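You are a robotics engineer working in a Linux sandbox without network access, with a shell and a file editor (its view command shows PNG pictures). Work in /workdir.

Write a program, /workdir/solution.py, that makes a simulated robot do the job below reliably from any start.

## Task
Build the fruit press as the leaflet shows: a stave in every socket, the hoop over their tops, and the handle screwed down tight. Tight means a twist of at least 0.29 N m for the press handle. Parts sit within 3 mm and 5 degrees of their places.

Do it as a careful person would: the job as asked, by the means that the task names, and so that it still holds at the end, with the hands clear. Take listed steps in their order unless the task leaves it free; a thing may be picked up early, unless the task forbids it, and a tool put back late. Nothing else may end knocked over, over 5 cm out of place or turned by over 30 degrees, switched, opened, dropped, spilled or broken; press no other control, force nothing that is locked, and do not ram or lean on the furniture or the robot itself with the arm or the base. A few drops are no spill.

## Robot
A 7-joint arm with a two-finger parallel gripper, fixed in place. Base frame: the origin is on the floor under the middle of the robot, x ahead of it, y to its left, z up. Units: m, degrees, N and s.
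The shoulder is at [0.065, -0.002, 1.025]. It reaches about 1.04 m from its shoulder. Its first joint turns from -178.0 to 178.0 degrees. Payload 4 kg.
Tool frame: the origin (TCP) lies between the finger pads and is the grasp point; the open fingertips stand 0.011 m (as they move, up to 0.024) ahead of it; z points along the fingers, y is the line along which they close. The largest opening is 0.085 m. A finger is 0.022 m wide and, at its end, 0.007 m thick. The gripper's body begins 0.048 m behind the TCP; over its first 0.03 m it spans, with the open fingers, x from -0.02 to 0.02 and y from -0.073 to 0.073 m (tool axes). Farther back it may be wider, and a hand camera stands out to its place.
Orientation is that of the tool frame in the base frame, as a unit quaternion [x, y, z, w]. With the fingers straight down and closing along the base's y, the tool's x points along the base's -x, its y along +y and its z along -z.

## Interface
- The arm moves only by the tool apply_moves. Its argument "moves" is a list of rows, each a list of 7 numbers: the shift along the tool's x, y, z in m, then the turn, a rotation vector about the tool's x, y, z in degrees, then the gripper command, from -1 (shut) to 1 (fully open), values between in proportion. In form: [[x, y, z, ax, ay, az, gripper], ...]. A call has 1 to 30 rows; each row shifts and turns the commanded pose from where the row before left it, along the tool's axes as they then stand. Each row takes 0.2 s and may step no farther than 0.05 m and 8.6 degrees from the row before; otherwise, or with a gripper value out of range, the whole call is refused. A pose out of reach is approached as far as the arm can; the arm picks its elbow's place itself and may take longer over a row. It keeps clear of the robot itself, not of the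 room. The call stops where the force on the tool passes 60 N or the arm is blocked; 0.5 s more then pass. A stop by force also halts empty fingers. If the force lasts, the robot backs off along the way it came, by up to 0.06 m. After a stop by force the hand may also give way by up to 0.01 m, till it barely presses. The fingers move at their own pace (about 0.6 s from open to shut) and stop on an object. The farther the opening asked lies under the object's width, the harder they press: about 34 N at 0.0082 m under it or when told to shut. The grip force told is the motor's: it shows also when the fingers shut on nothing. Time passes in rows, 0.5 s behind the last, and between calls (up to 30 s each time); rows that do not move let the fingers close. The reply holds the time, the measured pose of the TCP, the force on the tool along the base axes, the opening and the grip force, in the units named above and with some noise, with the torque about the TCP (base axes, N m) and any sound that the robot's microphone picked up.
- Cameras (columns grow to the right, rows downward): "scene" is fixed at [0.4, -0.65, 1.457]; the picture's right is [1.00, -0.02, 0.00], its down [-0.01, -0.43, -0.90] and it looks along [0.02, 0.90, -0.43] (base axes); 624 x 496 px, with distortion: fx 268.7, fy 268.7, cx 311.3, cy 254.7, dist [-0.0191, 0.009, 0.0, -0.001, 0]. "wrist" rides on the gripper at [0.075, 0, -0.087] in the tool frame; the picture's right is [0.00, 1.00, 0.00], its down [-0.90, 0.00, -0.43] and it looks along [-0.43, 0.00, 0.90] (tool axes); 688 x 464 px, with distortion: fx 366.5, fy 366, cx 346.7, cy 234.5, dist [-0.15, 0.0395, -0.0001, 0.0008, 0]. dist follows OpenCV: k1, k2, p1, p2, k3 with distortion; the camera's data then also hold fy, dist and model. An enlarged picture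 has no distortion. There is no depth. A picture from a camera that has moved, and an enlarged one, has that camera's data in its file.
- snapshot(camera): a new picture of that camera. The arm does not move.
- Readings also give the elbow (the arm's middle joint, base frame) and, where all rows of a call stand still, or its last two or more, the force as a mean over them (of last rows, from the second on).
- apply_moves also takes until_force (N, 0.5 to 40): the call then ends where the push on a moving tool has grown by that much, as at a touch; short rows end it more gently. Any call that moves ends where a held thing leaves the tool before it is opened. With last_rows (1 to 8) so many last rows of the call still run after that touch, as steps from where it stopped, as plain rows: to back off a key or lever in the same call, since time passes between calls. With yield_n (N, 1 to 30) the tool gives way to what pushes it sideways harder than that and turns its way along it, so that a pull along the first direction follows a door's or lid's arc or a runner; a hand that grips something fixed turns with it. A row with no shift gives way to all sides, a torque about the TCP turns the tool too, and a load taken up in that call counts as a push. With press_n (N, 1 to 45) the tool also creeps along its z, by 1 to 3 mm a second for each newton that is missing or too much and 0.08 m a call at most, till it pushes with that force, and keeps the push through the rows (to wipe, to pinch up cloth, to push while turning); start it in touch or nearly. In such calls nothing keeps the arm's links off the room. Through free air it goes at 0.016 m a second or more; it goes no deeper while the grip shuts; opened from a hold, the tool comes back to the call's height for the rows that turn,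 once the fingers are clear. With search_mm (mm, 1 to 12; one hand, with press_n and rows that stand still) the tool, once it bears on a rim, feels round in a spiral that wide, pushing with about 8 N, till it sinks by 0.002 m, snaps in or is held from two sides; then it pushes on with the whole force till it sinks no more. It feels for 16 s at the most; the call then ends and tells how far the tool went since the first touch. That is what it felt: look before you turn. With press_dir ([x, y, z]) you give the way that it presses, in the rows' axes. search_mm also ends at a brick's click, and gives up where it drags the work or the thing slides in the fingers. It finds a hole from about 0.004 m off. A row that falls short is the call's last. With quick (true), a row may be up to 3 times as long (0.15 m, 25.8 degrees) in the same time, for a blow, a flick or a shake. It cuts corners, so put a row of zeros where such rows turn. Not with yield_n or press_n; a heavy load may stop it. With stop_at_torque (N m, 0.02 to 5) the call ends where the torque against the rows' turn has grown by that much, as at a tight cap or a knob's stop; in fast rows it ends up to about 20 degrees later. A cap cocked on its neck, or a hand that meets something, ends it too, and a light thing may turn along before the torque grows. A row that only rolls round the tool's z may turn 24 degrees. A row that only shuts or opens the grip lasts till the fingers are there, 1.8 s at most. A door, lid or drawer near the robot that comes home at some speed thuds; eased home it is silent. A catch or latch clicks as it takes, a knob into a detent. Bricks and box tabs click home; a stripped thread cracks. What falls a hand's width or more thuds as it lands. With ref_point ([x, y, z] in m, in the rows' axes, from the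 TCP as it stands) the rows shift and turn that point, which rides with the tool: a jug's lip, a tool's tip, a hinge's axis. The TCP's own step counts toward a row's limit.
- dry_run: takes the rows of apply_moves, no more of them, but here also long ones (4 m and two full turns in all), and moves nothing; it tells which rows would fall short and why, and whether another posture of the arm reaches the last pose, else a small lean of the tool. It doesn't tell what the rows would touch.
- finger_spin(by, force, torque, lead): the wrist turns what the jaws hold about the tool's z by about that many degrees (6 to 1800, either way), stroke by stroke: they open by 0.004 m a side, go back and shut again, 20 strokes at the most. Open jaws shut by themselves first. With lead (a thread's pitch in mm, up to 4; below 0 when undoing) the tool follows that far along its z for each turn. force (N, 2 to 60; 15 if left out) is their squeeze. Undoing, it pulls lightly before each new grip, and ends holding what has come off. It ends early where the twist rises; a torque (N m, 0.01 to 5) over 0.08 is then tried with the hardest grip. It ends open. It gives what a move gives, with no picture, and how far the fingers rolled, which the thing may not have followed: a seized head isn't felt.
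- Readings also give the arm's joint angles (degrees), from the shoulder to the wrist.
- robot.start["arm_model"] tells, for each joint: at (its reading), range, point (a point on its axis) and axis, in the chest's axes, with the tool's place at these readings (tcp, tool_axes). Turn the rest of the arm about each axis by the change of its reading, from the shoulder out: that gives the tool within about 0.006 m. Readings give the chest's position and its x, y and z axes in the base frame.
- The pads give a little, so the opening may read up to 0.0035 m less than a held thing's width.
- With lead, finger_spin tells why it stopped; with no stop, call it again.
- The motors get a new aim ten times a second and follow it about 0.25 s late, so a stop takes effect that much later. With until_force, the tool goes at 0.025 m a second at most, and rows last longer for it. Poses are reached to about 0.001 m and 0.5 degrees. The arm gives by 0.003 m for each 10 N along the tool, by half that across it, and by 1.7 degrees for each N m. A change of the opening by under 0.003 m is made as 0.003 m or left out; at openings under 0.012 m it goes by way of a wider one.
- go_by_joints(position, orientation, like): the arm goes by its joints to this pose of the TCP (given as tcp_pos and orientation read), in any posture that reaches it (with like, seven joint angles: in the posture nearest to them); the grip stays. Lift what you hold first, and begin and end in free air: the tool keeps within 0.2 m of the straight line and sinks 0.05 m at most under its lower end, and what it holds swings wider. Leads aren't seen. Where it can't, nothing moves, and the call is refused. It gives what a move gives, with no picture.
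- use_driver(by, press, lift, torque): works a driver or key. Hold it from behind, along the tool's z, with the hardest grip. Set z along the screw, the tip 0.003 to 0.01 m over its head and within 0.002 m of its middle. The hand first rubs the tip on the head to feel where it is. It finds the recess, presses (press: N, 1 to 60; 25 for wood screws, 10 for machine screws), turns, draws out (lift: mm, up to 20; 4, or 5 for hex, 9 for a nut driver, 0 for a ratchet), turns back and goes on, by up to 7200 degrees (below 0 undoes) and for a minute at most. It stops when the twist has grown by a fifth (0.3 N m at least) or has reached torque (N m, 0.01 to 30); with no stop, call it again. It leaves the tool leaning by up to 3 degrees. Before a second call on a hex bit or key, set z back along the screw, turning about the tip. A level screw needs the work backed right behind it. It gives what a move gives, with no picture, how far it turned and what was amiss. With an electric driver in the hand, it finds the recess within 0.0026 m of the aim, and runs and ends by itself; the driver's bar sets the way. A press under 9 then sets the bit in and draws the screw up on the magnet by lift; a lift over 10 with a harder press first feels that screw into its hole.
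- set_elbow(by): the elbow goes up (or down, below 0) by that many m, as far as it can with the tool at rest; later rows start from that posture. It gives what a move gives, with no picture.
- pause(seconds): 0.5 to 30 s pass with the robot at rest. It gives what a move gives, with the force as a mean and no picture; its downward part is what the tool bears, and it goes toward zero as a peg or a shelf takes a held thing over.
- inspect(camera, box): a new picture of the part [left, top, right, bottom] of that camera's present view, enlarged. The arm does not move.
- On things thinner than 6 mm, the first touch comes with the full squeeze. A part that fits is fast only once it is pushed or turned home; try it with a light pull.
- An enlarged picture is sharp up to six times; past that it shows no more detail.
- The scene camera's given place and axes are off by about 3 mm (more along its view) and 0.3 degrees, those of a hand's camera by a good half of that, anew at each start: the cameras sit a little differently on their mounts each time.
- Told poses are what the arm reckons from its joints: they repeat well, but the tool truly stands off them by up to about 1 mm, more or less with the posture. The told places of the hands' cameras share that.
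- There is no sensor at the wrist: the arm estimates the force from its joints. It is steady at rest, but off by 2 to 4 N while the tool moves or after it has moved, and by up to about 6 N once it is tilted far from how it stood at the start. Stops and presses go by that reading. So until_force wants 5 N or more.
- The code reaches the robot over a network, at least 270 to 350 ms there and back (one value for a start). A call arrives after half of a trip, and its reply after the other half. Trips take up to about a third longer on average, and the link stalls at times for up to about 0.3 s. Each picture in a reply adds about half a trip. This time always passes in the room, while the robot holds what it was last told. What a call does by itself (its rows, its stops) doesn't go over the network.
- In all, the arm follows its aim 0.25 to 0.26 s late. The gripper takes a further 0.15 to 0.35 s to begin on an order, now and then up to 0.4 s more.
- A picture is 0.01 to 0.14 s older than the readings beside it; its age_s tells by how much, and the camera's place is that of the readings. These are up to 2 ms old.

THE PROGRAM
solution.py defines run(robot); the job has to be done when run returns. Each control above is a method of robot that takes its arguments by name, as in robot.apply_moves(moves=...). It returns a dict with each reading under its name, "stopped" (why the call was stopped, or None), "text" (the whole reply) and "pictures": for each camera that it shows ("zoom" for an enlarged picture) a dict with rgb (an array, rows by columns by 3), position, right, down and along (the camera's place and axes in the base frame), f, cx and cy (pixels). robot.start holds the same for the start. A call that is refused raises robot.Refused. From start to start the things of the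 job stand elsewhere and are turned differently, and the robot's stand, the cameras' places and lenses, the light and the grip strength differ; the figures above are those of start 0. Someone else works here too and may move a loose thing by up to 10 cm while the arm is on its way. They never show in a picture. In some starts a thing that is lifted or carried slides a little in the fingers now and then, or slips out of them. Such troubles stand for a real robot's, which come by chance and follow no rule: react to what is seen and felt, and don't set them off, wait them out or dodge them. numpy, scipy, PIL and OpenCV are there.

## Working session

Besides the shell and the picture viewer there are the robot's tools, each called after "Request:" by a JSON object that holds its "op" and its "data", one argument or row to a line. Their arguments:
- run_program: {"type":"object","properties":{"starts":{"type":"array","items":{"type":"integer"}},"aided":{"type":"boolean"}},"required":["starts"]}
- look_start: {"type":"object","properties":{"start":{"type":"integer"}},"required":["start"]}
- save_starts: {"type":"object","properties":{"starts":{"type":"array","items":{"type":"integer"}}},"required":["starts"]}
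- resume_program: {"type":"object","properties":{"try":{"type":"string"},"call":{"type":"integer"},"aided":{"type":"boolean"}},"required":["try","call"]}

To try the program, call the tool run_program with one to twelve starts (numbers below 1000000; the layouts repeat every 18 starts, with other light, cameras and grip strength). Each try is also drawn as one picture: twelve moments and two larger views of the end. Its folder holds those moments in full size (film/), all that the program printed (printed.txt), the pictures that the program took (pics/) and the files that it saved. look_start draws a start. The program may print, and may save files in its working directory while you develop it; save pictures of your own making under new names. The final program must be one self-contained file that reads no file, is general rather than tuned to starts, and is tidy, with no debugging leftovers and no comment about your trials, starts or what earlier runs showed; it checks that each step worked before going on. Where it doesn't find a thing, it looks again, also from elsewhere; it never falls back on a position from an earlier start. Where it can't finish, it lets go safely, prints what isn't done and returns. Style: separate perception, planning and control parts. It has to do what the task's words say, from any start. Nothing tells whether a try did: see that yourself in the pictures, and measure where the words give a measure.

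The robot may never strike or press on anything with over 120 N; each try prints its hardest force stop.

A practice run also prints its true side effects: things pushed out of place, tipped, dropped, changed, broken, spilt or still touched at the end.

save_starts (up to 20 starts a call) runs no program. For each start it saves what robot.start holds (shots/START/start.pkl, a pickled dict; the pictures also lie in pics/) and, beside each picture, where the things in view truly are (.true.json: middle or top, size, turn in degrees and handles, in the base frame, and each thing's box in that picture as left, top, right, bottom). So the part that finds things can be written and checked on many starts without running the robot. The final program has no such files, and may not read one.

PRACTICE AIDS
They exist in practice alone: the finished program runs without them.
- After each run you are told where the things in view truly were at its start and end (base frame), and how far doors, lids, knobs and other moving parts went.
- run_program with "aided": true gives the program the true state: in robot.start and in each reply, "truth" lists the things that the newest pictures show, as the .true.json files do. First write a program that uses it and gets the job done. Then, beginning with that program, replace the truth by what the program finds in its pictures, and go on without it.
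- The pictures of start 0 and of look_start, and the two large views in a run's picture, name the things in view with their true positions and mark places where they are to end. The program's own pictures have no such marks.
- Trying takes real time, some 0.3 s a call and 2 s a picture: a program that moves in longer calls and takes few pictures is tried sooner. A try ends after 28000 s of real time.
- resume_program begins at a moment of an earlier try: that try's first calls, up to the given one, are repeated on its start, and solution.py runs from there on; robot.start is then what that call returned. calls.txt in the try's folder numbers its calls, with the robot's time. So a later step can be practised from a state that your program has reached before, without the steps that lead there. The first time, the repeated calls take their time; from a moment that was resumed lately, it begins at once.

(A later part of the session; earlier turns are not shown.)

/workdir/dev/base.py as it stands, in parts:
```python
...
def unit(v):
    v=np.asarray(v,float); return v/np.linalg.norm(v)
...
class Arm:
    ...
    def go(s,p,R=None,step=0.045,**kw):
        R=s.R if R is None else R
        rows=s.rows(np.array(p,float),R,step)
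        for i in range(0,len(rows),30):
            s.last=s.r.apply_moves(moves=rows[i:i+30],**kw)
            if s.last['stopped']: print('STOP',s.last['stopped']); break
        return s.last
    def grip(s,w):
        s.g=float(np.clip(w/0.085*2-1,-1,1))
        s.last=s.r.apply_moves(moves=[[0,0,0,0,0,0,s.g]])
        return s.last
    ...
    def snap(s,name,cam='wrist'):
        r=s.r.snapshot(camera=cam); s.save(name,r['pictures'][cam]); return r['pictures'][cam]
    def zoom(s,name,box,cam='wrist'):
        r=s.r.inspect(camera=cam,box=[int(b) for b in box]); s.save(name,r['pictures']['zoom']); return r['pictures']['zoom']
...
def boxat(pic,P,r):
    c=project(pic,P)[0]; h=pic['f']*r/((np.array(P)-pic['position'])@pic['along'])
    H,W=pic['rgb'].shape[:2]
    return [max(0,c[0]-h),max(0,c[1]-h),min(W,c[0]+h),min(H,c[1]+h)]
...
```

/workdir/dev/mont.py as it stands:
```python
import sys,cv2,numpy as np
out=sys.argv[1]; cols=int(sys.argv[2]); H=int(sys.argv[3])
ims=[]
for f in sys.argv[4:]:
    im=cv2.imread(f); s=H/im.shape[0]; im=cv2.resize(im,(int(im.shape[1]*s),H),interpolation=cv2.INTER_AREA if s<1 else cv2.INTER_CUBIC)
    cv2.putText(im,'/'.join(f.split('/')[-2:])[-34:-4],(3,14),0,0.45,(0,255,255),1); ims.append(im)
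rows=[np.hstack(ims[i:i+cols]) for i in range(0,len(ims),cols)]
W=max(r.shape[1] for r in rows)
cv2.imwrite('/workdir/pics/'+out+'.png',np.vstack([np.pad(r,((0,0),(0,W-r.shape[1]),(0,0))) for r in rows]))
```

Request:
{"op": "run_program", "data": {
  "starts": [4]
}}

```text
start 4: the program ran to its end; ended at 64 s after 54 calls; force stops 0; side effects: none; picture: runs/004_start4/film.png
truly, at the start (base frame, m): fruit press pan middle [0.614, 0.024, 0.843], turned -90.0 degrees; pressing plate middle [0.637, -0.193, 0.755], turned -103.0 degrees; pressing block middle [0.464, -0.169, 0.758], turned -100.0 degrees; pressing block middle [0.539, -0.347, 0.758], turned 173.0 degrees; pressing block middle [0.625, -0.352, 0.758], turned 137.0 degrees; thrust collar middle [0.456, -0.252, 0.746], turned -62.0 degrees; oak stave middle [0.486, 0.178, 0.746], turned -90.0 degrees; oak stave middle [0.455, 0.232, 0.746], turned -95.0 degrees; oak stave middle [0.473, 0.282, 0.746], turned -93.0 degrees; oak stave middle [0.458, 0.339, 0.746], turned -94.0 degrees; oak stave middle [0.449, 0.398, 0.746], turned -91.0 degrees; oak stave middle [0.535, 0.508, 0.746], turned -71.0 degrees; oak stave middle [0.671, 0.163, 0.746], turned -98.0 degrees; oak stave middle [0.662, 0.239, 0.746], turned -95.0 degrees; oak stave middle [0.628, 0.294, 0.746], turned -94.0 degrees; oak stave middle [0.617, 0.347, 0.746], turned -93.0 degrees
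truly, at the end (base frame, m): fruit press pan middle [0.614, 0.024, 0.843], turned -90.0 degrees; pressing plate middle [0.637, -0.193, 0.755], turned -103.0 degrees; pressing block middle [0.464, -0.169, 0.758], turned -100.0 degrees; pressing block middle [0.539, -0.347, 0.758], turned 173.0 degrees; pressing block middle [0.625, -0.352, 0.758], turned 137.0 degrees; thrust collar middle [0.456, -0.252, 0.746], turned -62.0 degrees; oak stave middle [0.486, 0.178, 0.746], turned -90.0 degrees; oak stave middle [0.455, 0.232, 0.746], turned -95.0 degrees; oak stave middle [0.473, 0.282, 0.746], turned -93.0 degrees; oak stave middle [0.458, 0.339, 0.746], turned -94.0 degrees; oak stave middle [0.449, 0.398, 0.746], turned -91.0 degrees; oak stave middle [0.535, 0.508, 0.746], turned -71.0 degrees; oak stave middle [0.671, 0.163, 0.746], turned -98.0 degrees; oak stave middle [0.662, 0.239, 0.746], turned -95.0 degrees; oak stave middle [0.628, 0.294, 0.746], turned -94.0 degrees; oak stave middle [0.617, 0.347, 0.746], turned -93.0 degrees
time_s: 63.6
tcp_pos: [0.3983, 0.1002, 0.999]
orientation: [-0.7, 0.714, 0.002, 0.001]
force: [-0.4, -0.9, -0.7]
moment: [0.07, -0.16, 0.18]
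finger_gap: 0.0204
grasp_force: 0.1
joint angles: [-24.0, 72.2, -125.7, 104.3, 60.7, 117.3, 175.4]
elbow: [0.418, -0.1758, 1.158]
out of reach, approached as far as the arm can: row 7 (row 7: joint 6, 7 at its end (1 is at the shoulder); short by 0.001 m and 7.0 degrees)
joints allow a turn about the tool's z of: [360.0, 0.0]
chest position: [-0.0, -0.0, 1.0249]
chest axes: [[1.0, 0.0, 0.0], [0.0, 1.0, 0.0], [0.0, 0.0, 1.0]]
{'stopped': None, 'text': "would fall short: row 2, 3 (row 2: the arm would meet the robot's body; short by 0.32 m and 0.0 degrees; no clear posture reaches the last pose from here)", 'would fall short': "row 2, 3 (row 2: the arm would meet the robot's body; short by 0.32 m and 0.0 degrees; no clear posture reaches the last pose from here)", 'pictures': {}}
```

```bash
cd /workdir/runs/004_start4; python3 ../../dev/mont.py m 4 340 stave_top.png stave_side.png handle_top.png handle_side.png collar_top.png collar_side.png block_top.png block_side.png plate_top.png plate_side.png hoop_top.png hoop_side.png hand0.png hand1.png hand2.png l0.png
```

```text
(no output)
```

View /workdir/pics/m.png

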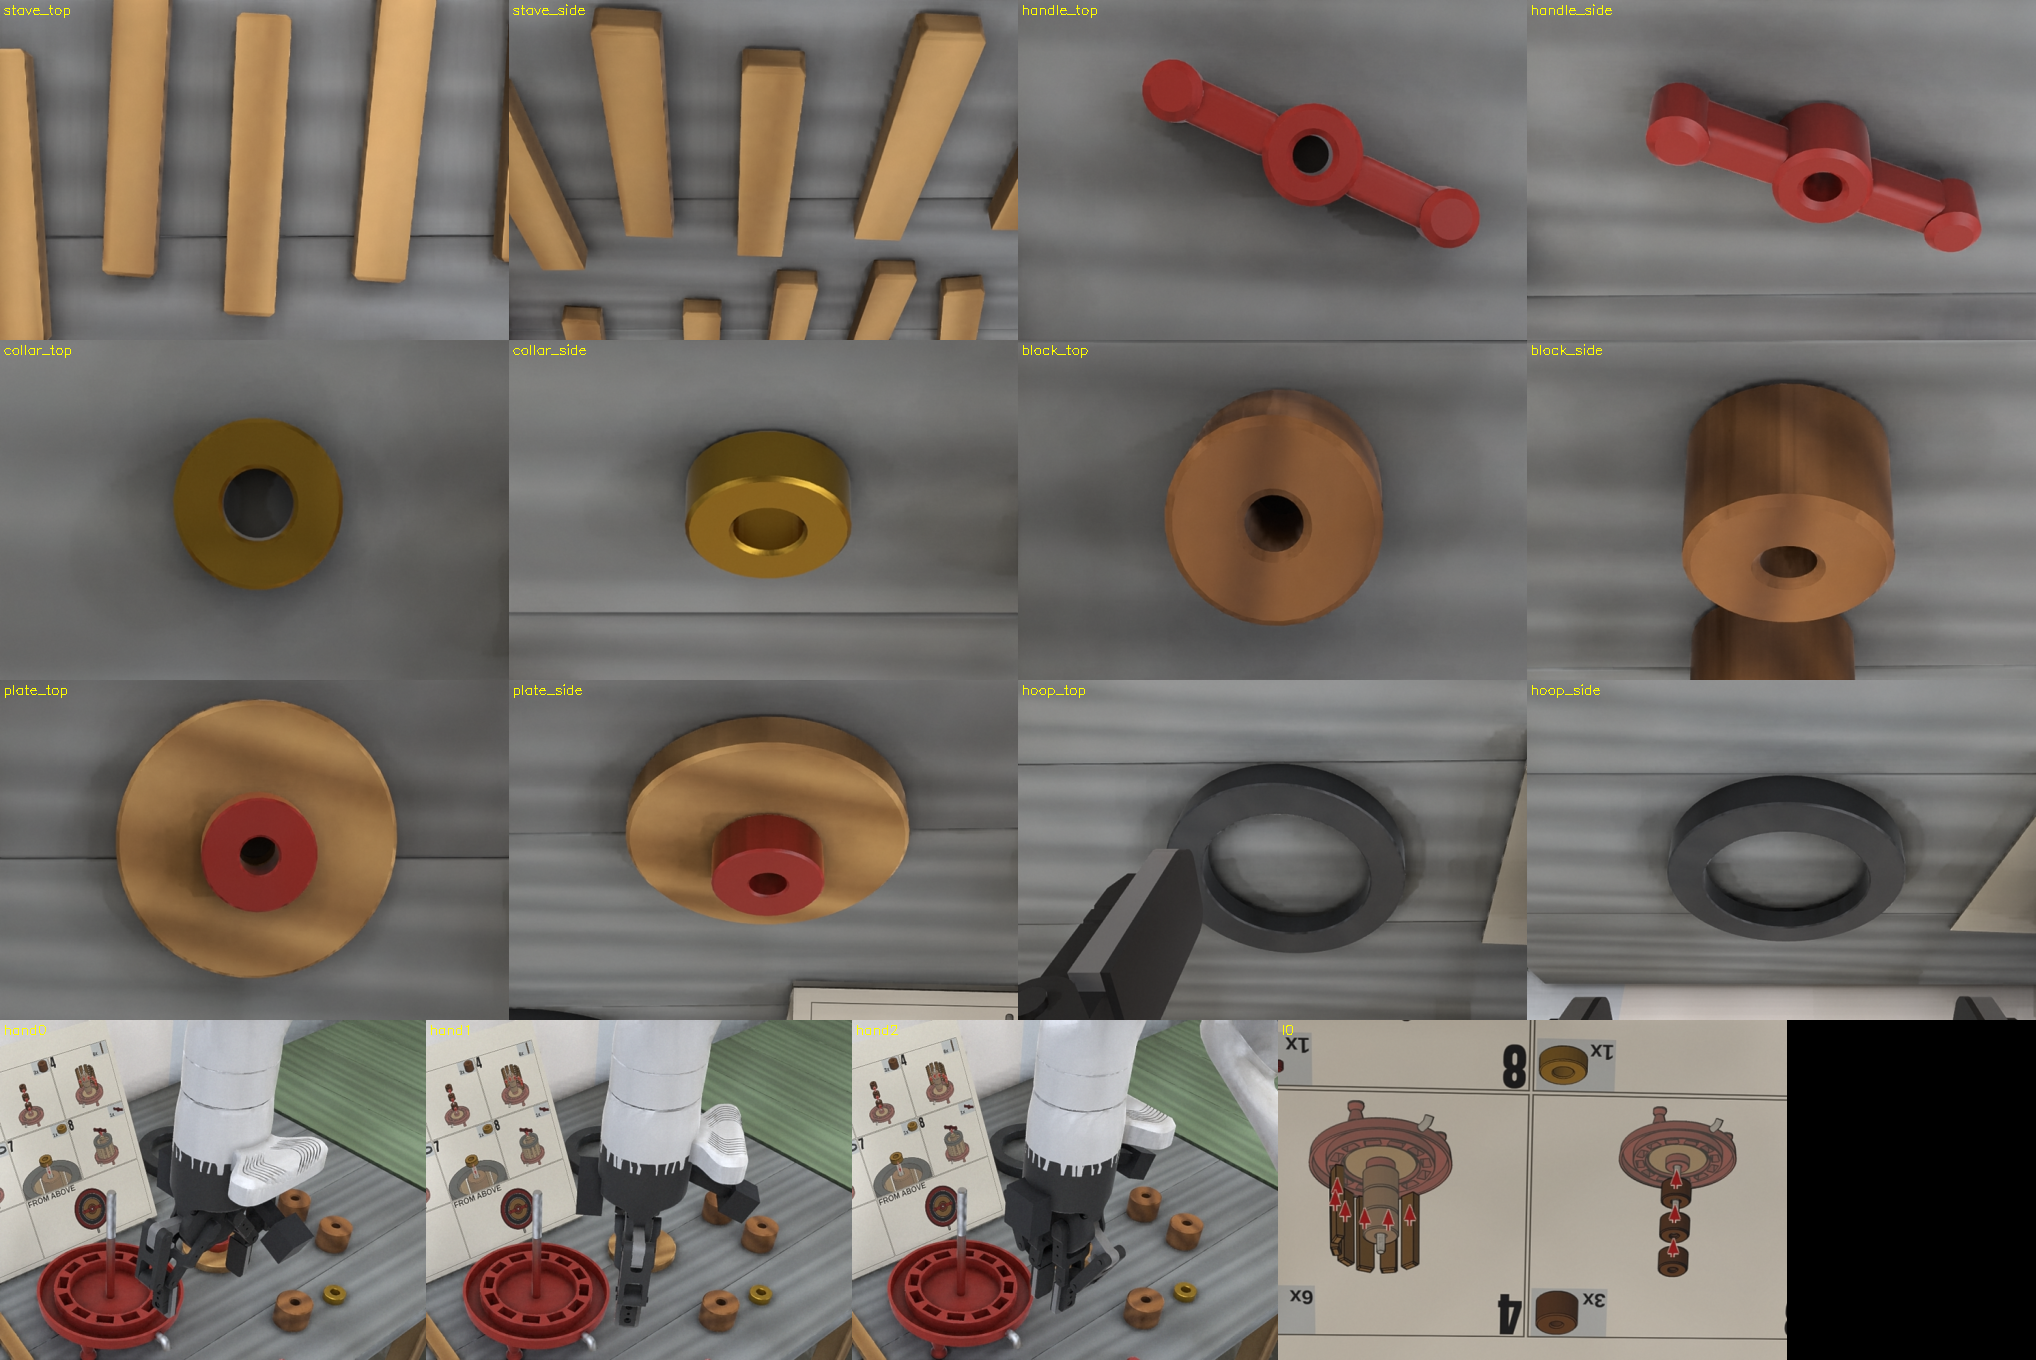

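```bash
cd /workdir; cat > dev/kin0.py <<'EOF'
def rot(axis,deg): return Rot.from_rotvec(np.asarray(axis,float)*np.radians(deg)).as_matrix()
def att(heading,tilt=0.0):
    return rot([0,0,1],heading)@rot([0,1,0],-tilt)@np.diag([1.,-1,-1])
class Kin:
    def __init__(s,start):
        m=start['arm_model']; s.at=np.array(m['at']); s.pts=np.array(m['point'])+start['chest position']; s.ax=np.array([unit(a) for a in m['axis']])
        s.tcp=np.array(m['tcp'])+start['chest position']; s.R0=np.array(m['tool_axes']).T
        p,R,P,A=s.fk(np.zeros(7),True)
        s.Rz=R; s.base=np.array([P[0][0],P[0][1],P[1][2]]); s.L1=P[3][2]-P[1][2]; s.L2=P[5][2]-P[3][2]; s.L3=p[2]-P[5][2]; s.off=P[5][1]-P[0][1]
    def fk(s,q,full=False):
        R=np.eye(3); t=np.zeros(3); P=[];A=[]
        for i in range(7):
            P.append(R@s.pts[i]+t); A.append(R@s.ax[i])
            Ri=rot(s.ax[i],q[i]-s.at[i]); t=t+R@(s.pts[i]-Ri@s.pts[i]); R=R@Ri
        return (R@s.tcp+t,R@s.R0,np.array(P),np.array(A)) if full else (R@s.tcp+t,R@s.R0)
    def ik(s,p,R):
        W=np.array(p)-s.L3*R[:,2]-s.base; rho=np.hypot(*W[:2]); q1=np.arctan2(W[1],W[0])-np.arcsin(s.off/rho); r=np.sqrt(rho**2-s.off**2)
        c=(r*r+W[2]**2-s.L1**2-s.L2**2)/(2*s.L1*s.L2)
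        if abs(c)>1: return None
        q4=np.arccos(c); q2=np.arctan2(r,W[2])-np.arctan2(s.L2*np.sin(q4),s.L1+s.L2*c)
        M=(rot([0,0,1],np.degrees(q1))@rot([0,1,0],np.degrees(q2+q4))).T@R@s.Rz.T
        return np.degrees([q1,q2,0,q4,-np.arctan2(M[1,2],M[0,2]),np.arccos(M[2,2]),-np.arctan2(M[2,1],-M[2,0])])
def look(P,dist,heading,tilt,v=-0.15):
    R=att(heading,tilt)
    d=unit(R@(np.array([-0.43,0,0.9])+v*np.array([-0.9,0,-0.43])))
    return np.array(P)-d*dist-R@np.array([0.075,0,-0.087]),R
EOF
cat > dev/e3.py <<'EOF'
def run(robot):
    np.set_printoptions(precision=1,suppress=True)
    a=Arm(robot); k=Kin(robot.start)
    def gj(p,R):
        q=k.ik(p,R); t=a.last['time_s']
        a.last=robot.go_by_joints(position=[float(x) for x in p],orientation=[float(x) for x in Rot.from_matrix(R).as_quat()],like=[float(x) for x in q])
        print('GJ',q,a.last['joint angles'],(a.p-p)*1000,round(a.last['time_s']-t,1))
    def gl(p,R):
        q=k.ik(p,R); a.go(p,R)
        print('GL',q,a.last['joint angles'],(a.p-p)*1000,Rot.from_matrix(R.T@a.R).as_rotvec(degrees=True),a.last['force'],a.last['moment'])
    P=np.array([0.626,0.024,0.79])
    gj([0.45,0.1,1.15],att(110))
    for i,(h,t,d) in enumerate([(140,-12,0.33),(90,-12,0.33),(45,5,0.36),(0,-5,0.33),(-45,5,0.36),(-90,-12,0.33),(-140,-12,0.33),(-140,-35,0.36),(-90,-30,0.36),(-90,30,0.4),(0,35,0.40),(90,30,0.4),(90,-30,0.36)]):
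        t=t+20 if abs(t)<20 else t
        gl(*look(P,d,h,t))
        p0=a.p
        a.last=robot.pause(seconds=0.5); print('   settle',(a.p-p0)*1000)
        pic=a.snap(f'pan{i}'); a.zoom(f'panz{i}',boxat(pic,P,0.105))
    gl(np.array([0.5,0.1,1.2]),att(45))
    sc=a.snap('sc','scene')
    p=np.array([0.42,0.2,1.2]); y=unit(sc['position']-(p+[0,0,0.08])); z=unit(np.array([0,0,-1.])+y*y[2]); R=np.stack([np.cross(-y,z),-y,z],1)
    gl(p,R); a.grip(0.04); a.zoom('side',boxat(sc,a.p-0.08*z,0.12),'scene')
    R=R@rot([0,0,1],90); gl(p,R)
    for g in [0.0,0.03,0.085]:
        print(a.grip(g)['finger_gap']); a.zoom(f'front{g}',boxat(sc,a.p-0.06*z,0.10),'scene'); a.snap(f'w{g}')
    a.grip(0.022)
    gl(np.array([0.55,-0.24,0.9]),att(0)); gl(np.array([0.55,-0.25,0.775]),att(0))
    a.go([0.55,-0.25,0.755],att(0),step=0.001,until_force=6); print(a.last['text'])
    print(robot.pause(seconds=1)['text'])
    gl(np.array([0.55,-0.25,0.9]),att(0))
EOF
cat dev/base.py dev/kin0.py dev/e3.py > solution.py; python3 -c "
from solution import *
np.set_printoptions(precision=4,suppress=True)
for s in [0,5,14]:
    d=pickle.load(open(f'shots/{s}/start.pkl','rb')); k=Kin(d); print(k.base,k.L1,k.L2,k.L3,k.off,k.Rz.ravel()); print(k.ik(d['tcp_pos'],Rot.from_quat(d['orientation']).as_matrix()))
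for s in range(18):
    d=pickle.load(open(f'shots/{s}/start.pkl','rb')); print(s,d['joint angles'])
"
```

```text
[0.06   0.0001 1.0249] 0.42073394231973116 0.31433707515992104 0.30950011965482327 0.0012193741998277497 [-1.      0.0002 -0.     -0.0003 -1.      0.     -0.      0.      1.    ]
[ 65.9454   4.5793   0.      84.9451   0.0001  90.4747 114.0649]
[ 0.06   -0.0001  1.0247] 0.42073922374159145 0.3143377659529729 0.3095000270594921 0.0011947871975927892 [-1.      0.0001  0.     -0.0001 -1.      0.      0.      0.      1.    ]
[ -63.9395   16.1931    0.       79.2189    0.0006   84.5914 -115.9431]
[ 0.06   -0.0001  1.0248] 0.4207858668714999 0.314352123655278 0.3095001560756687 0.0011972228321720832 [-1.      0.      0.0001 -0.     -1.      0.0001  0.0001  0.0001  1.    ]
[-83.4858   6.9798   0.      86.1691  -0.0073  86.9729 -96.5118]
0 [65.7, 4.6, -0.3, 84.9, 0.0, 90.4, 114.0]
1 [-5.3, 19.2, -43.5, 84.4, 13.2, 81.7, 141.5]
2 [114.6, -16.3, 77.2, 84.8, 16.1, 98.6, 144.7]
3 [32.0, 13.7, -8.2, 73.2, 1.9, 93.2, 140.1]
4 [8.4, 1.2, -12.9, 84.5, 0.3, 94.3, 158.8]
5 [-47.7, 16.5, 22.8, 79.9, -6.3, 84.9, -109.7]
6 [59.6, 16.2, -2.4, 82.0, 0.7, 81.8, 118.1]
7 [-31.9, 21.1, -70.4, 76.9, 20.0, 95.3, 144.8]
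8 [43.9, 38.3, 98.1, 90.3, -37.9, 94.7, -127.3]
9 [-38.8, 23.3, -67.4, 79.9, 21.5, 90.7, 153.4]
10 [-28.3, 22.0, -64.3, 77.3, 19.8, 92.5, 146.6]
11 [25.9, 26.2, -14.0, 70.3, 6.1, 84.1, 140.9]
12 [55.6, 3.8, -1.8, 80.7, 0.1, 95.5, 122.6]
13 [0.3, 1.6, -20.2, 82.2, 0.6, 96.3, 159.6]
14 [-83.1, 6.9, 0.5, 86.2, -0.1, 86.9, -96.4]
15 [94.9, 9.9, -7.8, 86.7, 1.4, 83.4, 77.4]
16 [0.1, 22.9, -41.5, 80.4, 15.1, 82.3, 138.6]
17 [-19.1, 25.9, 26.8, 67.5, -11.4, 89.0, -136.2]
```

Request:
{"op": "run_program", "data": {
  "starts": [4]
}}

```text
start 4: the program ran to its end; ended at 99 s after 74 calls; force stops 0; side effects: none; picture: runs/005_start4/film.png
truly, at the start (base frame, m): fruit press pan middle [0.614, 0.024, 0.843], turned -90.0 degrees; pressing plate middle [0.637, -0.193, 0.755], turned -103.0 degrees; pressing block middle [0.464, -0.169, 0.758], turned -100.0 degrees; pressing block middle [0.539, -0.347, 0.758], turned 173.0 degrees; pressing block middle [0.625, -0.352, 0.758], turned 137.0 degrees; thrust collar middle [0.456, -0.252, 0.746], turned -62.0 degrees; oak stave middle [0.486, 0.178, 0.746], turned -90.0 degrees; oak stave middle [0.455, 0.232, 0.746], turned -95.0 degrees; oak stave middle [0.473, 0.282, 0.746], turned -93.0 degrees; oak stave middle [0.458, 0.339, 0.746], turned -94.0 degrees; oak stave middle [0.449, 0.398, 0.746], turned -91.0 degrees; oak stave middle [0.535, 0.508, 0.746], turned -71.0 degrees; oak stave middle [0.671, 0.163, 0.746], turned -98.0 degrees; oak stave middle [0.662, 0.239, 0.746], turned -95.0 degrees; oak stave middle [0.628, 0.294, 0.746], turned -94.0 degrees; oak stave middle [0.617, 0.347, 0.746], turned -93.0 degrees
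truly, at the end (base frame, m): fruit press pan middle [0.614, 0.024, 0.843], turned -90.0 degrees; pressing plate middle [0.637, -0.193, 0.755], turned -103.0 degrees; pressing block middle [0.464, -0.169, 0.758], turned -100.0 degrees; pressing block middle [0.539, -0.347, 0.758], turned 173.0 degrees; pressing block middle [0.625, -0.352, 0.758], turned 137.0 degrees; thrust collar middle [0.456, -0.252, 0.746], turned -62.0 degrees; oak stave middle [0.486, 0.178, 0.746], turned -90.0 degrees; oak stave middle [0.455, 0.232, 0.746], turned -95.0 degrees; oak stave middle [0.473, 0.282, 0.746], turned -93.0 degrees; oak stave middle [0.458, 0.339, 0.746], turned -94.0 degrees; oak stave middle [0.449, 0.398, 0.746], turned -91.0 degrees; oak stave middle [0.535, 0.508, 0.746], turned -71.0 degrees; oak stave middle [0.671, 0.163, 0.746], turned -98.0 degrees; oak stave middle [0.662, 0.239, 0.746], turned -95.0 degrees; oak stave middle [0.628, 0.294, 0.746], turned -94.0 degrees; oak stave middle [0.617, 0.347, 0.746], turned -93.0 degrees
8   0.   41.1 -28.3 104.1 108.9] [135.5, -64.9, 83.8, 42.7, 44.6, 108.0, 76.6] [-0.6 -0.5 -0.5] [ 0.1  0.3 -0.2] [-0.7, -0.5, -0.5] [-0.2, -0.11, -0.04]
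   settle [0.  0.1 0.2]
GL [ 30.4  54.5   0.   36.1  26.4 104.1  62.8] [175.3, -63.0, 92.2, 51.8, 79.7, 117.5, 45.0] [  0.2 -57.5  14. ] [-0.2 12.6  0. ] [0.2, -0.8, 0.1] [0.15, 0.14, 0.16]
   settle [ 0.1 -0.1  0.1]
GL [ 12.7  21.    0.   52.1  -0.  106.9  32.3] [156.5, -35.9, 95.6, 54.0, 40.1, 115.3, 5.2] [ 0.4  0.  -0.6] [0.2 0.2 0.2] [0.1, -1.3, -0.5] [0.14, 0.02, 0.17]
GL [ 16.4  22.    0.   54.2 -18.4 114.6  28.4] [161.2, -39.8, 90.7, 55.5, 23.1, 115.4, -5.8] [0.1 0.7 0. ] [-0.5 -0.3  0.2] [1.0, -1.7, -0.7] [0.25, 0.04, 0.06]
GL [ 16.4  22.    0.   54.2 -18.4 114.6 -61.6] [164.3, -29.8, 117.7, 55.6, 6.2, 112.1, -80.5] [ 0.1  0.4 -0.1] [-0.  -0.3 -0.1] [0.6, -1.1, -0.1] [-0.05, -0.05, -0.01]
0.0
0.03
0.0852
GL [-26.2  39.1   0.   77.8   0.   63.1  26.2] [121.7, -53.3, 116.5, 78.6, 47.7, 76.4, -6.0] [ 2.8 -0.3  2.6] [-0.2  0.1 -0.2] [0.5, -0.9, -0.4] [0.11, -0.01, 0.07]
GL [-27.1  49.5   0.   83.4   0.   47.1  27.1] [122.4, -62.5, 124.4, 84.8, 55.2, 62.6, -10.2] [ 0.4 -1.   0.1] [0.3 0.2 0.3] [0.6, -0.4, -1.2] [0.04, 0.13, 0.0]
STOP stopped in row 14: the force on the tool changed by as much as was asked; the commanded pose now lies on the row's line, as far along as the tool got
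time_s: 94.7
tcp_pos: [0.5496, -0.2509, 0.764]
orientation: [1.0, 0.002, -0.001, 0.001]
force: [0.3, -1.1, 1.8]
moment: [0.14, 0.09, 0.15]
finger_gap: 0.022
grasp_force: 0.1
joint angles: [122.9, -63.5, 125.1, 84.9, 56.2, 61.9, -10.4]
elbow: [0.2761, -0.3059, 1.2171]
joints allow a turn about the tool's z of: [200.0, -190.0]
chest position: [-0.0, -0.0, 1.0249]
chest axes: [[1.0, 0.0, 0.0], [0.0, 1.0, 0.0], [0.0, 0.0, 1.0]]
stopped in row 14: the force on the tool changed by as much as was asked; the commanded pose now lies on the row's line, as far along as the tool got
time_s: 96.5
tcp_pos: [0.5498, -0.2509, 0.764]
orientation: [1.0, 0.001, -0.001, 0.001]
force: [0.6, -1.1, 1.2]
mean force: [0.59, -1.06, 1.3]
moment: [0.14, 0.07, 0.15]
finger_gap: 0.0216
grasp_force: 0.0
joint angles: [123.0, -63.5, 125.1, 84.9, 56.3, 61.9, -10.5]
elbow: [0.2761, -0.3059, 1.2171]
chest position: [-0.0, -0.0, 1.0249]
chest axes: [[1.0, 0.0, 0.0], [0.0, 1.0, 0.0], [0.0, 0.0, 1.0]]
GL [-27.1  39.6   0.   76.7   0.   63.7  27.1] [120.9, -53.7, 116.8, 78.5, 48.0, 76.2, -5.5] [ 0.1  0.4 -1.3] [-0.2  0.1  0.3] [-0.3, -0.4, -0.3] [0.13, 0.05, 0.02]
```

```bash
cd /workdir/runs/005_start4; head -28 printed.txt | grep -v settle | cut -c1-150; grep settle printed.txt | tr '\n' ' '; python3 ../../dev/mont.py m 3 459 side.png front0.0.png front0.085.png w0.0.png w0.03.png panz1.png
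```

```text
GJ [14.2 12.2  0.  73.5 -0.  94.3 95.8] [13.2, 12.2, -1.3, 73.4, 0.2, 94.3, 95.7] [0.3 0.  0.2] 4.0
GL [ -1.1  44.1   0.   46.2  -5.   96.  140.8] [-3.1, 44.6, -5.2, 45.6, -1.7, 96.3, 139.0] [-0.1 -0.3 -0.7] [0.1 0.3 0.2] [-1.1, -0.4, -0.4] [-0.05, -
GL [-3.1 37.2  0.  59.1 -8.  84.2 93.9] [-0.7, 37.2, 5.2, 58.9, -11.1, 84.9, 96.1] [ 0.  -0.9  0.6] [ 0.1 -0.1 -0.1] [0.7, -0.3, -0.8] [-0.13, 0.1, 0.
GL [-17.   19.2   0.   90.4 -25.4  60.5  72.7] [-10.2, 19.0, 9.4, 90.9, -29.1, 61.8, 75.8] [-1.1  0.2  0. ] [-0.   0.1  0.1] [-0.6, -0.2, -0.1] [0.17,
GL [ 2.9 21.   0.  88.   0.9 56.  -3.3] [29.3, 23.2, 38.6, 89.2, -18.5, 57.8, 12.9] [ 0.4 -0.4  0.8] [0.1 0.4 0.1] [0.3, -1.0, -0.1] [0.21, 0.03, 0.13
GL [ 22.5  21.3   0.   87.3  25.8  63.7 -77.6] [60.9, 29.6, 60.4, 88.4, -6.4, 60.0, -50.4] [ 0.5  0.8 -0.2] [-0.4  0.1  0.1] [0.1, -1.1, -1.4] [0.03, 
GL [  7.7  37.9   0.   57.8   8.   85.4 -98.4] [31.4, 45.0, 56.9, 58.9, -28.8, 90.3, -75.2] [-0.2  0.2 -0.4] [-0.2 -0.3 -0.1] [-0.4, 0.0, -1.3] [-0.04
GL [   5.4   44.6    0.    45.2    4.6   96.8 -145.1] [26.1, 52.3, 64.4, 47.0, -39.3, 103.8, -123.0] [ 0.2 -0.5 -0.1] [0.4 0.1 0.3] [-0.5, 0.1, -1.6] 
GL [-34.2  15.4   0.  112.6 -45.1  51.1 -76.8] [5.7, 19.7, 51.6, 114.1, -58.1, 64.8, -64.3] [-0.4  0.8  0.4] [-0.1 -0.1  0.1] [0.4, 0.4, 0.0] [-0.01, 
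GL [-26.9  49.7   0.   45.9 -26.8  98.  -63.7] [-14.7, 52.2, 36.0, 46.3, -51.4, 107.0, -53.3] [ 0.2 -1.2 -0.1] [-0.1 -0.2  0.1] [-0.8, -0.3, -0.1] [-0
GL [  27.    50.5    0.    31.8   28.3  110.  -110.1] [41.6, 55.0, 59.4, 33.9, -15.2, 107.9, -93.2] [-0.5  0.4 -0.2] [0.2 0.4 0.2] [-0.5, -2.9, -1.2] 
GL [  5.2  -4.    0.  119.4   6.   29.8  -9.4] [79.5, -14.2, 62.4, 120.9, 36.3, 35.7, -37.9] [-0.1 -0.1  0.3] [ 0.3  0.2 -0.3] [-0.5, -1.7, 0.1] [0.33
GL [-23.3  45.8   0.   41.1 -28.3 104.1 108.9] [135.5, -64.9, 83.8, 42.7, 44.6, 108.0, 76.6] [-0.6 -0.5 -0.5] [ 0.1  0.3 -0.2] [-0.7, -0.5, -0.5] [-0.
GL [ 30.4  54.5   0.   36.1  26.4 104.1  62.8] [175.3, -63.0, 92.2, 51.8, 79.7, 117.5, 45.0] [  0.2 -57.5  14. ] [-0.2 12.6  0. ] [0.2, -0.8, 0.1] [0.
GL [ 12.7  21.    0.   52.1  -0.  106.9  32.3] [156.5, -35.9, 95.6, 54.0, 40.1, 115.3, 5.2] [ 0.4  0.  -0.6] [0.2 0.2 0.2] [0.1, -1.3, -0.5] [0.14, 0.
   settle [-0.5  0.   0.5]    settle [ 0.   0.1 -0.5]    settle [ 0.5  0.1 -0.4]    settle [0.  0.1 0. ]    settle [ 0.  -0.2 -0.2]    settle [-0.1 -0.2  0.2]    settle [-0.2  0.2  0.2]    settle [ 0.2  0.3 -0.2]    settle [0.1 0.4 0. ]    settle [ 0.3 -0.3 -0.7]    settle [0.1 0.3 0. ]    settle [0.  0.1 0.2]    settle [ 0.1 -0.1  0.1] 
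```

View /workdir/pics/m.png

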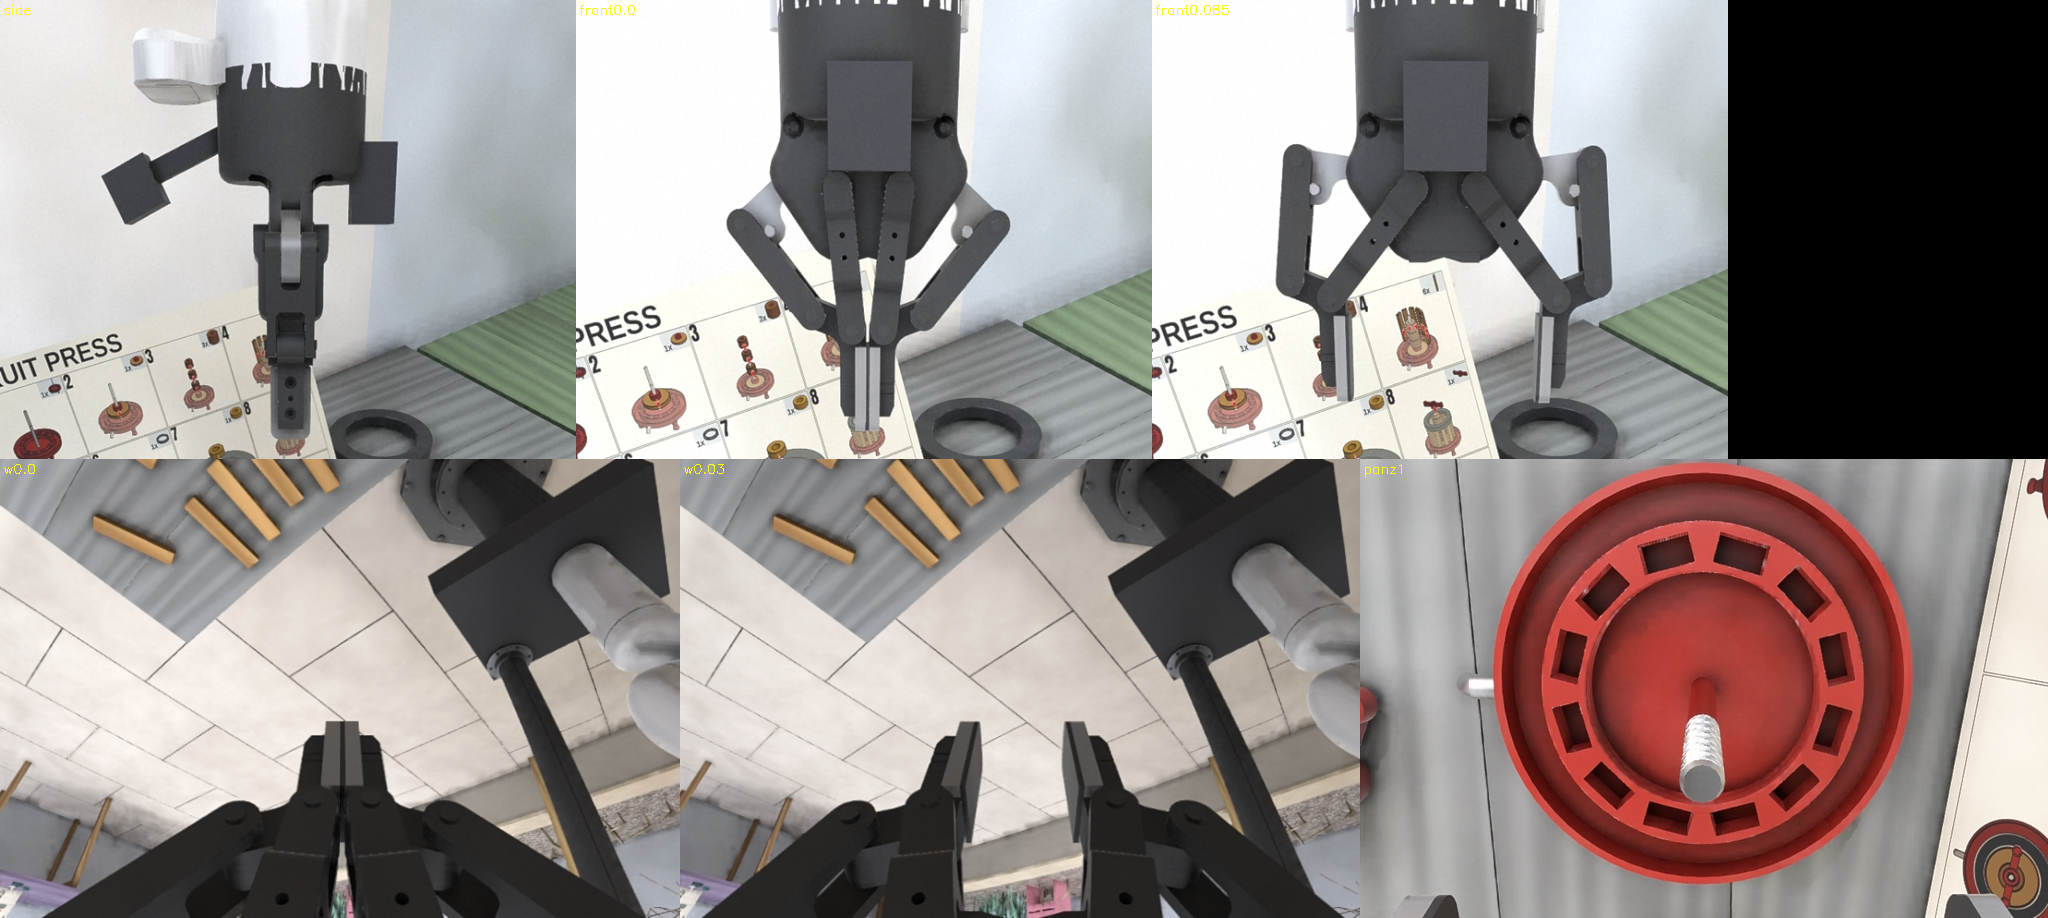

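```bash
cd /workdir; cat > dev/meas.py <<'EOF'
import sys; sys.path.insert(0,'/workdir/dev')
from base import *
np.set_printoptions(precision=2,suppress=True,linewidth=160)
def ld(f): return pickle.load(open(f,'rb'))
def ray(pic,uv):
    uv=np.atleast_2d(uv).astype(float)
    return pic['along']+np.outer((uv[:,0]-pic['cx'])/pic['f'],pic['right'])+np.outer((uv[:,1]-pic['cy'])/pic['f'],pic['down'])
def plane(pic,uv,p0,n):
    d=ray(pic,uv); return pic['position']+d*(((np.array(p0)-pic['position'])@n)/(d@n))[:,None]
def onz(pic,uv,z): return plane(pic,uv,[0,0,z],np.array([0,0,1.]))
EOF
cat > /tmp/a.py <<'EOF'
from meas import *
p=ld('runs/005_start4/side.pkl')
def tool(p,uv,ax,off=0):
    n=p['R'][:,ax]; s=np.sign((p['position']-p['tcp'])@n)
    return (plane(p,uv,p['tcp']+n*s*off,n)-p['tcp'])@p['R']*1000
print('cam',tool(p,[(102,175),(129,224),(163,201),(136,153)],1,0.021)[:,[0,2]].tolist())
print('box',tool(p,[(398,142),(395,224),(349,224)],1,0.017)[:,[0,2]].round().tolist())
print('vision',tool(p,[(133,35),(133,85),(140,102),(215,102)],1)[:,[0,2]].round().tolist())
print('body',tool(p,[(218,100),(366,100),(222,182),(253,226),(329,226),(259,315),(322,315),(267,360),(316,360),(271,436),(309,436)],1)[:,[0,2]].round().tolist())
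p=ld('runs/005_start4/front0.0.pkl')
print('closed',tool(p,np.array([(852,430),(840,415),(840,345),(810,325),(727,222),(770,170),(780,100),(883,430),(894,415),(1010,222)])-[576,0],0)[:,[1,2]].round().tolist())
p=ld('runs/005_start4/front0.085.pkl')
print('open',tool(p,np.array([(1337,401),(1323,386),(1320,315),(1278,290),(1283,150),(1445,262),(1552,402),(1612,285)])-[1152,0],0)[:,[1,2]].round().tolist())
p=ld('runs/003_start4/panz.pkl'); s=688/859.
for nm,uv,z in [('rim',[(177,277),(690,277),(188,277),(679,277)],0.79),('ring',[(236,285),(630,285),(291,285),(577,285)],0.79),('sock',[(354,113),(415,96),(421,131),(364,147)],0.79),('spindle',[(403,345),(457,345)],0.947)]:
    print(nm,((onz(p,np.array(uv)*s,z)-[0.626,0.024,0])[:,:2]*1000).round(1).tolist())
EOF
PYTHONPATH=dev python3 /tmp/a.py
```

```text
Traceback (most recent call last):
  File "/tmp/a.py", line 1, in <module>
    from meas import *
  File "/workdir/dev/meas.py", line 2, in <module>
    from base import *
  File "/workdir/dev/base.py", line 1, in <module>
    import numpy as np, cv2, pickle
ModuleNotFoundError: No module named 'cv2'
```

```bash
cd /workdir; echo $PYTHONPATH; cp /tmp/a.py dev/t.py; python3 dev/t.py
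```

```text
cam [[95.2373484830875, -110.4263044373425], [84.68066314573592, -90.85079082702575], [68.17829444589512, -100.06219035052666], [78.99280489643891, -118.8901242370896]]
box [[-39.0, -123.0], [-39.0, -91.0], [-18.0, -91.0]]
vision [[80.0, -166.0], [81.0, -147.0], [79.0, -141.0], [44.0, -141.0]]
body [[43.0, -141.0], [-25.0, -141.0], [42.0, -109.0], [28.0, -90.0], [-9.0, -90.0], [26.0, -51.0], [-5.0, -51.0], [23.0, -30.0], [-2.0, -30.0], [22.0, 7.0], [2.0, 7.0]]
closed [[-16.0, 10.0], [-21.0, 4.0], [-20.0, -24.0], [-33.0, -32.0], [-65.0, -71.0], [-47.0, -89.0], [-42.0, -113.0], [-2.0, 10.0], [2.0, 4.0], [49.0, -71.0]]
open [[-55.0, -2.0], [-60.0, -8.0], [-60.0, -36.0], [-77.0, -46.0], [-71.0, -96.0], [-8.0, -56.0], [38.0, -2.0], [61.0, -47.0]]
rim [[-8.5, -99.0], [-8.5, 100.5], [-8.5, -94.7], [-8.5, 96.2]]
ring [[-5.5, -76.2], [-5.5, 77.3], [-5.5, -54.8], [-5.5, 56.7]]
sock [[-68.4, -28.7], [-74.3, -6.0], [-62.0, -3.8], [-56.4, -25.3]]
spindle [[-1.5, -4.8], [-1.5, 6.8]]
```

```bash
cd /workdir; cat > dev/panfit.py <<'EOF'
from meas import *
from scipy.optimize import least_squares
from scipy.ndimage import map_coordinates, gaussian_filter1d
def cam(pic,d):
    C=np.stack([pic['right'],pic['down'],pic['along']],1)
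    u,_,v=np.linalg.svd(C); C=u@v
    return pic['position']+C@d[:3]*1e-3, C@Rot.from_rotvec(d[3:],degrees=True).as_matrix()
def proj(pic,c,P):
    Q=(P-c[0])@c[1]; return Q[:,:2]/Q[:,2:]*pic['f']+[pic['cx'],pic['cy']]
def circle(r,z,n,s):
    a=np.arange(n)*2*np.pi/n; e=np.stack([np.cos(a),np.sin(a),0*a],1); return e*r+[0,0,z], e*s
def model(m):
    rs,w,t,z,ro,ri,zr=m*1e-3
    P=[];N=[]
    for k in range(12):
        a=np.radians(15+30*k); e=np.array([np.cos(a),np.sin(a),0]); g=np.array([-e[1],e[0],0]); c=e*rs+[0,0,z]
        for s in(-1,1):
            for u in(-.35,-.12,.12,.35): P.append(c+s*e*t/2+g*u*w); N.append(s*e)
            for u in(-.25,0,.25): P.append(c+s*g*w/2+e*u*t); N.append(s*g)
    a,b=circle(ro,z,60,-1); c,d=circle(ri,zr,60,1)
    return np.vstack([P,a,c]),np.vstack([N,b,d])
def place(P,N,x):
    R=Rot.from_euler('z',x[2],degrees=True).as_matrix(); return P@R.T+[x[0]*1e-3,x[1]*1e-3,0],N@R.T
def edges(pic,c,P,N,L):
    uv=proj(pic,c,P); T=proj(pic,c,P+np.cross(N,[0,0,1])*1e-4)-uv; n=np.stack([T[:,1],-T[:,0]],1); n/=np.linalg.norm(n,axis=1)[:,None]
    n*=np.sign(((proj(pic,c,P+N*1e-4)-uv)*n).sum(1))[:,None]
    s=np.arange(-L,L+.1,.5); S=uv[:,None]+s[None,:,None]*n[:,None]
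    im=cv2.GaussianBlur(pic['rgb'][...,0].astype(np.float32),(0,0),0.8)
    g=gaussian_filter1d(map_coordinates(im,[S[...,1],S[...,0]],order=1,mode='nearest'),1.5,order=1,axis=1)
    i=np.clip(g.argmax(1),1,len(s)-2); r=np.arange(len(i)); a,b,cc=g[r,i-1],g[r,i],g[r,i+1]
    o=s[i]+.5*np.clip(.5*(a-cc)/(a-2*b+cc-1e-9),-1,1)
    return uv+n*o[:,None],n,(b>1.0)*1.
if __name__=='__main__':
    pics=[ld(f'runs/005_start4/panz{i}.pkl') for i in range(13)]
    m=np.array([66.5,23.5,12.7,790,76.7,95.5,790]); x=np.array([626,24,0.]); 
    D=np.zeros((13,6))
    for L in [25,12,6,4,3]:
        E=[edges(p,cam(p,D[i]),*place(*model(m),x),L) for i,p in enumerate(pics)]
        def res(v):
            P,_=place(*model(v[:7]),v[7:10]); out=[]
            for i,p in enumerate(pics):
                t,n,w=E[i]; out.append(((proj(p,cam(p,v[10:16]+v[16+6*i:22+6*i]),P)-t)*n).sum(1)*w)
            return np.concatenate(out+[(v[16:].reshape(-1,6)/[1,1,1,.1,.1,.1]).ravel()*0.5])
        v=np.r_[m,x,np.zeros(6+78)] if L==25 else v
        r=least_squares(res,v,loss='soft_l1' if L>6 else 'cauchy',f_scale=max(.5,L/8),max_nfev=25); v=r.x; m=v[:7]; x=v[7:10]; D=v[10:16]+v[16:].reshape(-1,6)
        print(L,m,x,v[10:16],np.median(abs(r.fun)))
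    for i,p in enumerate(pics):
        c=cam(p,D[i]); c0=cam(p,v[10:16]); P=np.array([.626,.024,.79]); print(i,v[16+6*i:22+6*i],'apparent shift',(c0[0]+c0[1]@((P-c[0])@c[1])-P)*1000)
    ims=[]
    for i in [3,9,10]:
        im=cv2.resize(pics[i]['rgb'][...,::-1],None,fx=1,fy=1)
        for u in proj(pics[i],cam(pics[i],D[i]),place(*model(m),x)[0]): cv2.circle(im,tuple(np.round(u).astype(int)),0,(0,255,0),-1)
        ims.append(im)
    cv2.imwrite('pics/m.png',np.hstack(ims))
EOF
time python3 dev/panfit.py
```

```text
25 [ 64.1   22.36  12.53 798.38  75.45  95.02 794.4 ] [625.67  25.6   -0.23] [-0.35  0.51 -1.2  -0.16  0.11  0.08] 0.2839784001575571
12 [ 64.19  22.55  12.62 797.47  75.59  95.12 793.68] [625.74  25.55  -0.24] [-0.19  0.79 -0.72 -0.08  0.08  0.11] 0.20023411746358838
6 [ 64.06  22.64  12.71 798.4   75.33  94.88 794.51] [625.62  25.39  -0.26] [ 0.2   1.04 -0.56 -0.06  0.02  0.1 ] 0.1250616087132202
4 [ 64.04  22.67  12.72 798.56  75.29  94.85 794.65] [625.59  25.37  -0.27] [ 0.3   1.07 -0.58 -0.06 -0.    0.11] 0.11285853877456972
3 [ 64.04  22.67  12.72 798.58  75.29  94.85 794.67] [625.58  25.37  -0.27] [ 0.31  1.09 -0.6  -0.05 -0.    0.11] 0.11192612228168189
0 [ 0.12 -0.15  0.05 -0.05  0.08  0.04] apparent shift [-0.49 -0.36  0.05]
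1 [ 0.16 -0.29 -0.04 -0.    0.08  0.04] apparent shift [-0.64 -0.27  0.05]
2 [ 0.25  0.29  0.13  0.07 -0.01 -0.  ] apparent shift [-0.25  0.01  0.06]
3 [ 0.05 -0.06 -0.18  0.05 -0.01 -0.01] apparent shift [-0.37 -0.01 -0.15]
4 [-0.32 -0.16 -0.18  0.02 -0.04 -0.01] apparent shift [-0.59 -0.19 -0.19]
5 [-0.24  0.11  0.09 -0.06 -0.06 -0.01] apparent shift [-0.57 -0.49  0.  ]
6 [-0.11 -0.21  0.27 -0.11  0.01 -0.02] apparent shift [-0.41 -0.27  0.23]
7 [ 0.03 -0.04 -0.46 -0.1  -0.02 -0.06] apparent shift [-0.09  0.16 -0.68]
8 [ 0.04  0.2   0.18 -0.02 -0.03 -0.07] apparent shift [-0.19 -0.36 -0.16]
9 [ 0.17  0.09  0.09 -0.02 -0.06 -0.02] apparent shift [-0.27 -0.19  0.13]
10 [ 0.09 -0.05 -0.02  0.07 -0.02  0.01] apparent shift [-0.54 -0.03 -0.19]
11 [0.08 0.02 0.08 0.03 0.09 0.02] apparent shift [-0.7  -0.22  0.03]
12 [-0.41  0.27 -0.1   0.05  0.07  0.11] apparent shift [-0.12 -0.12 -0.08]
real	0m5.601s
user	0m9.057s
sys	0m0.124s
```

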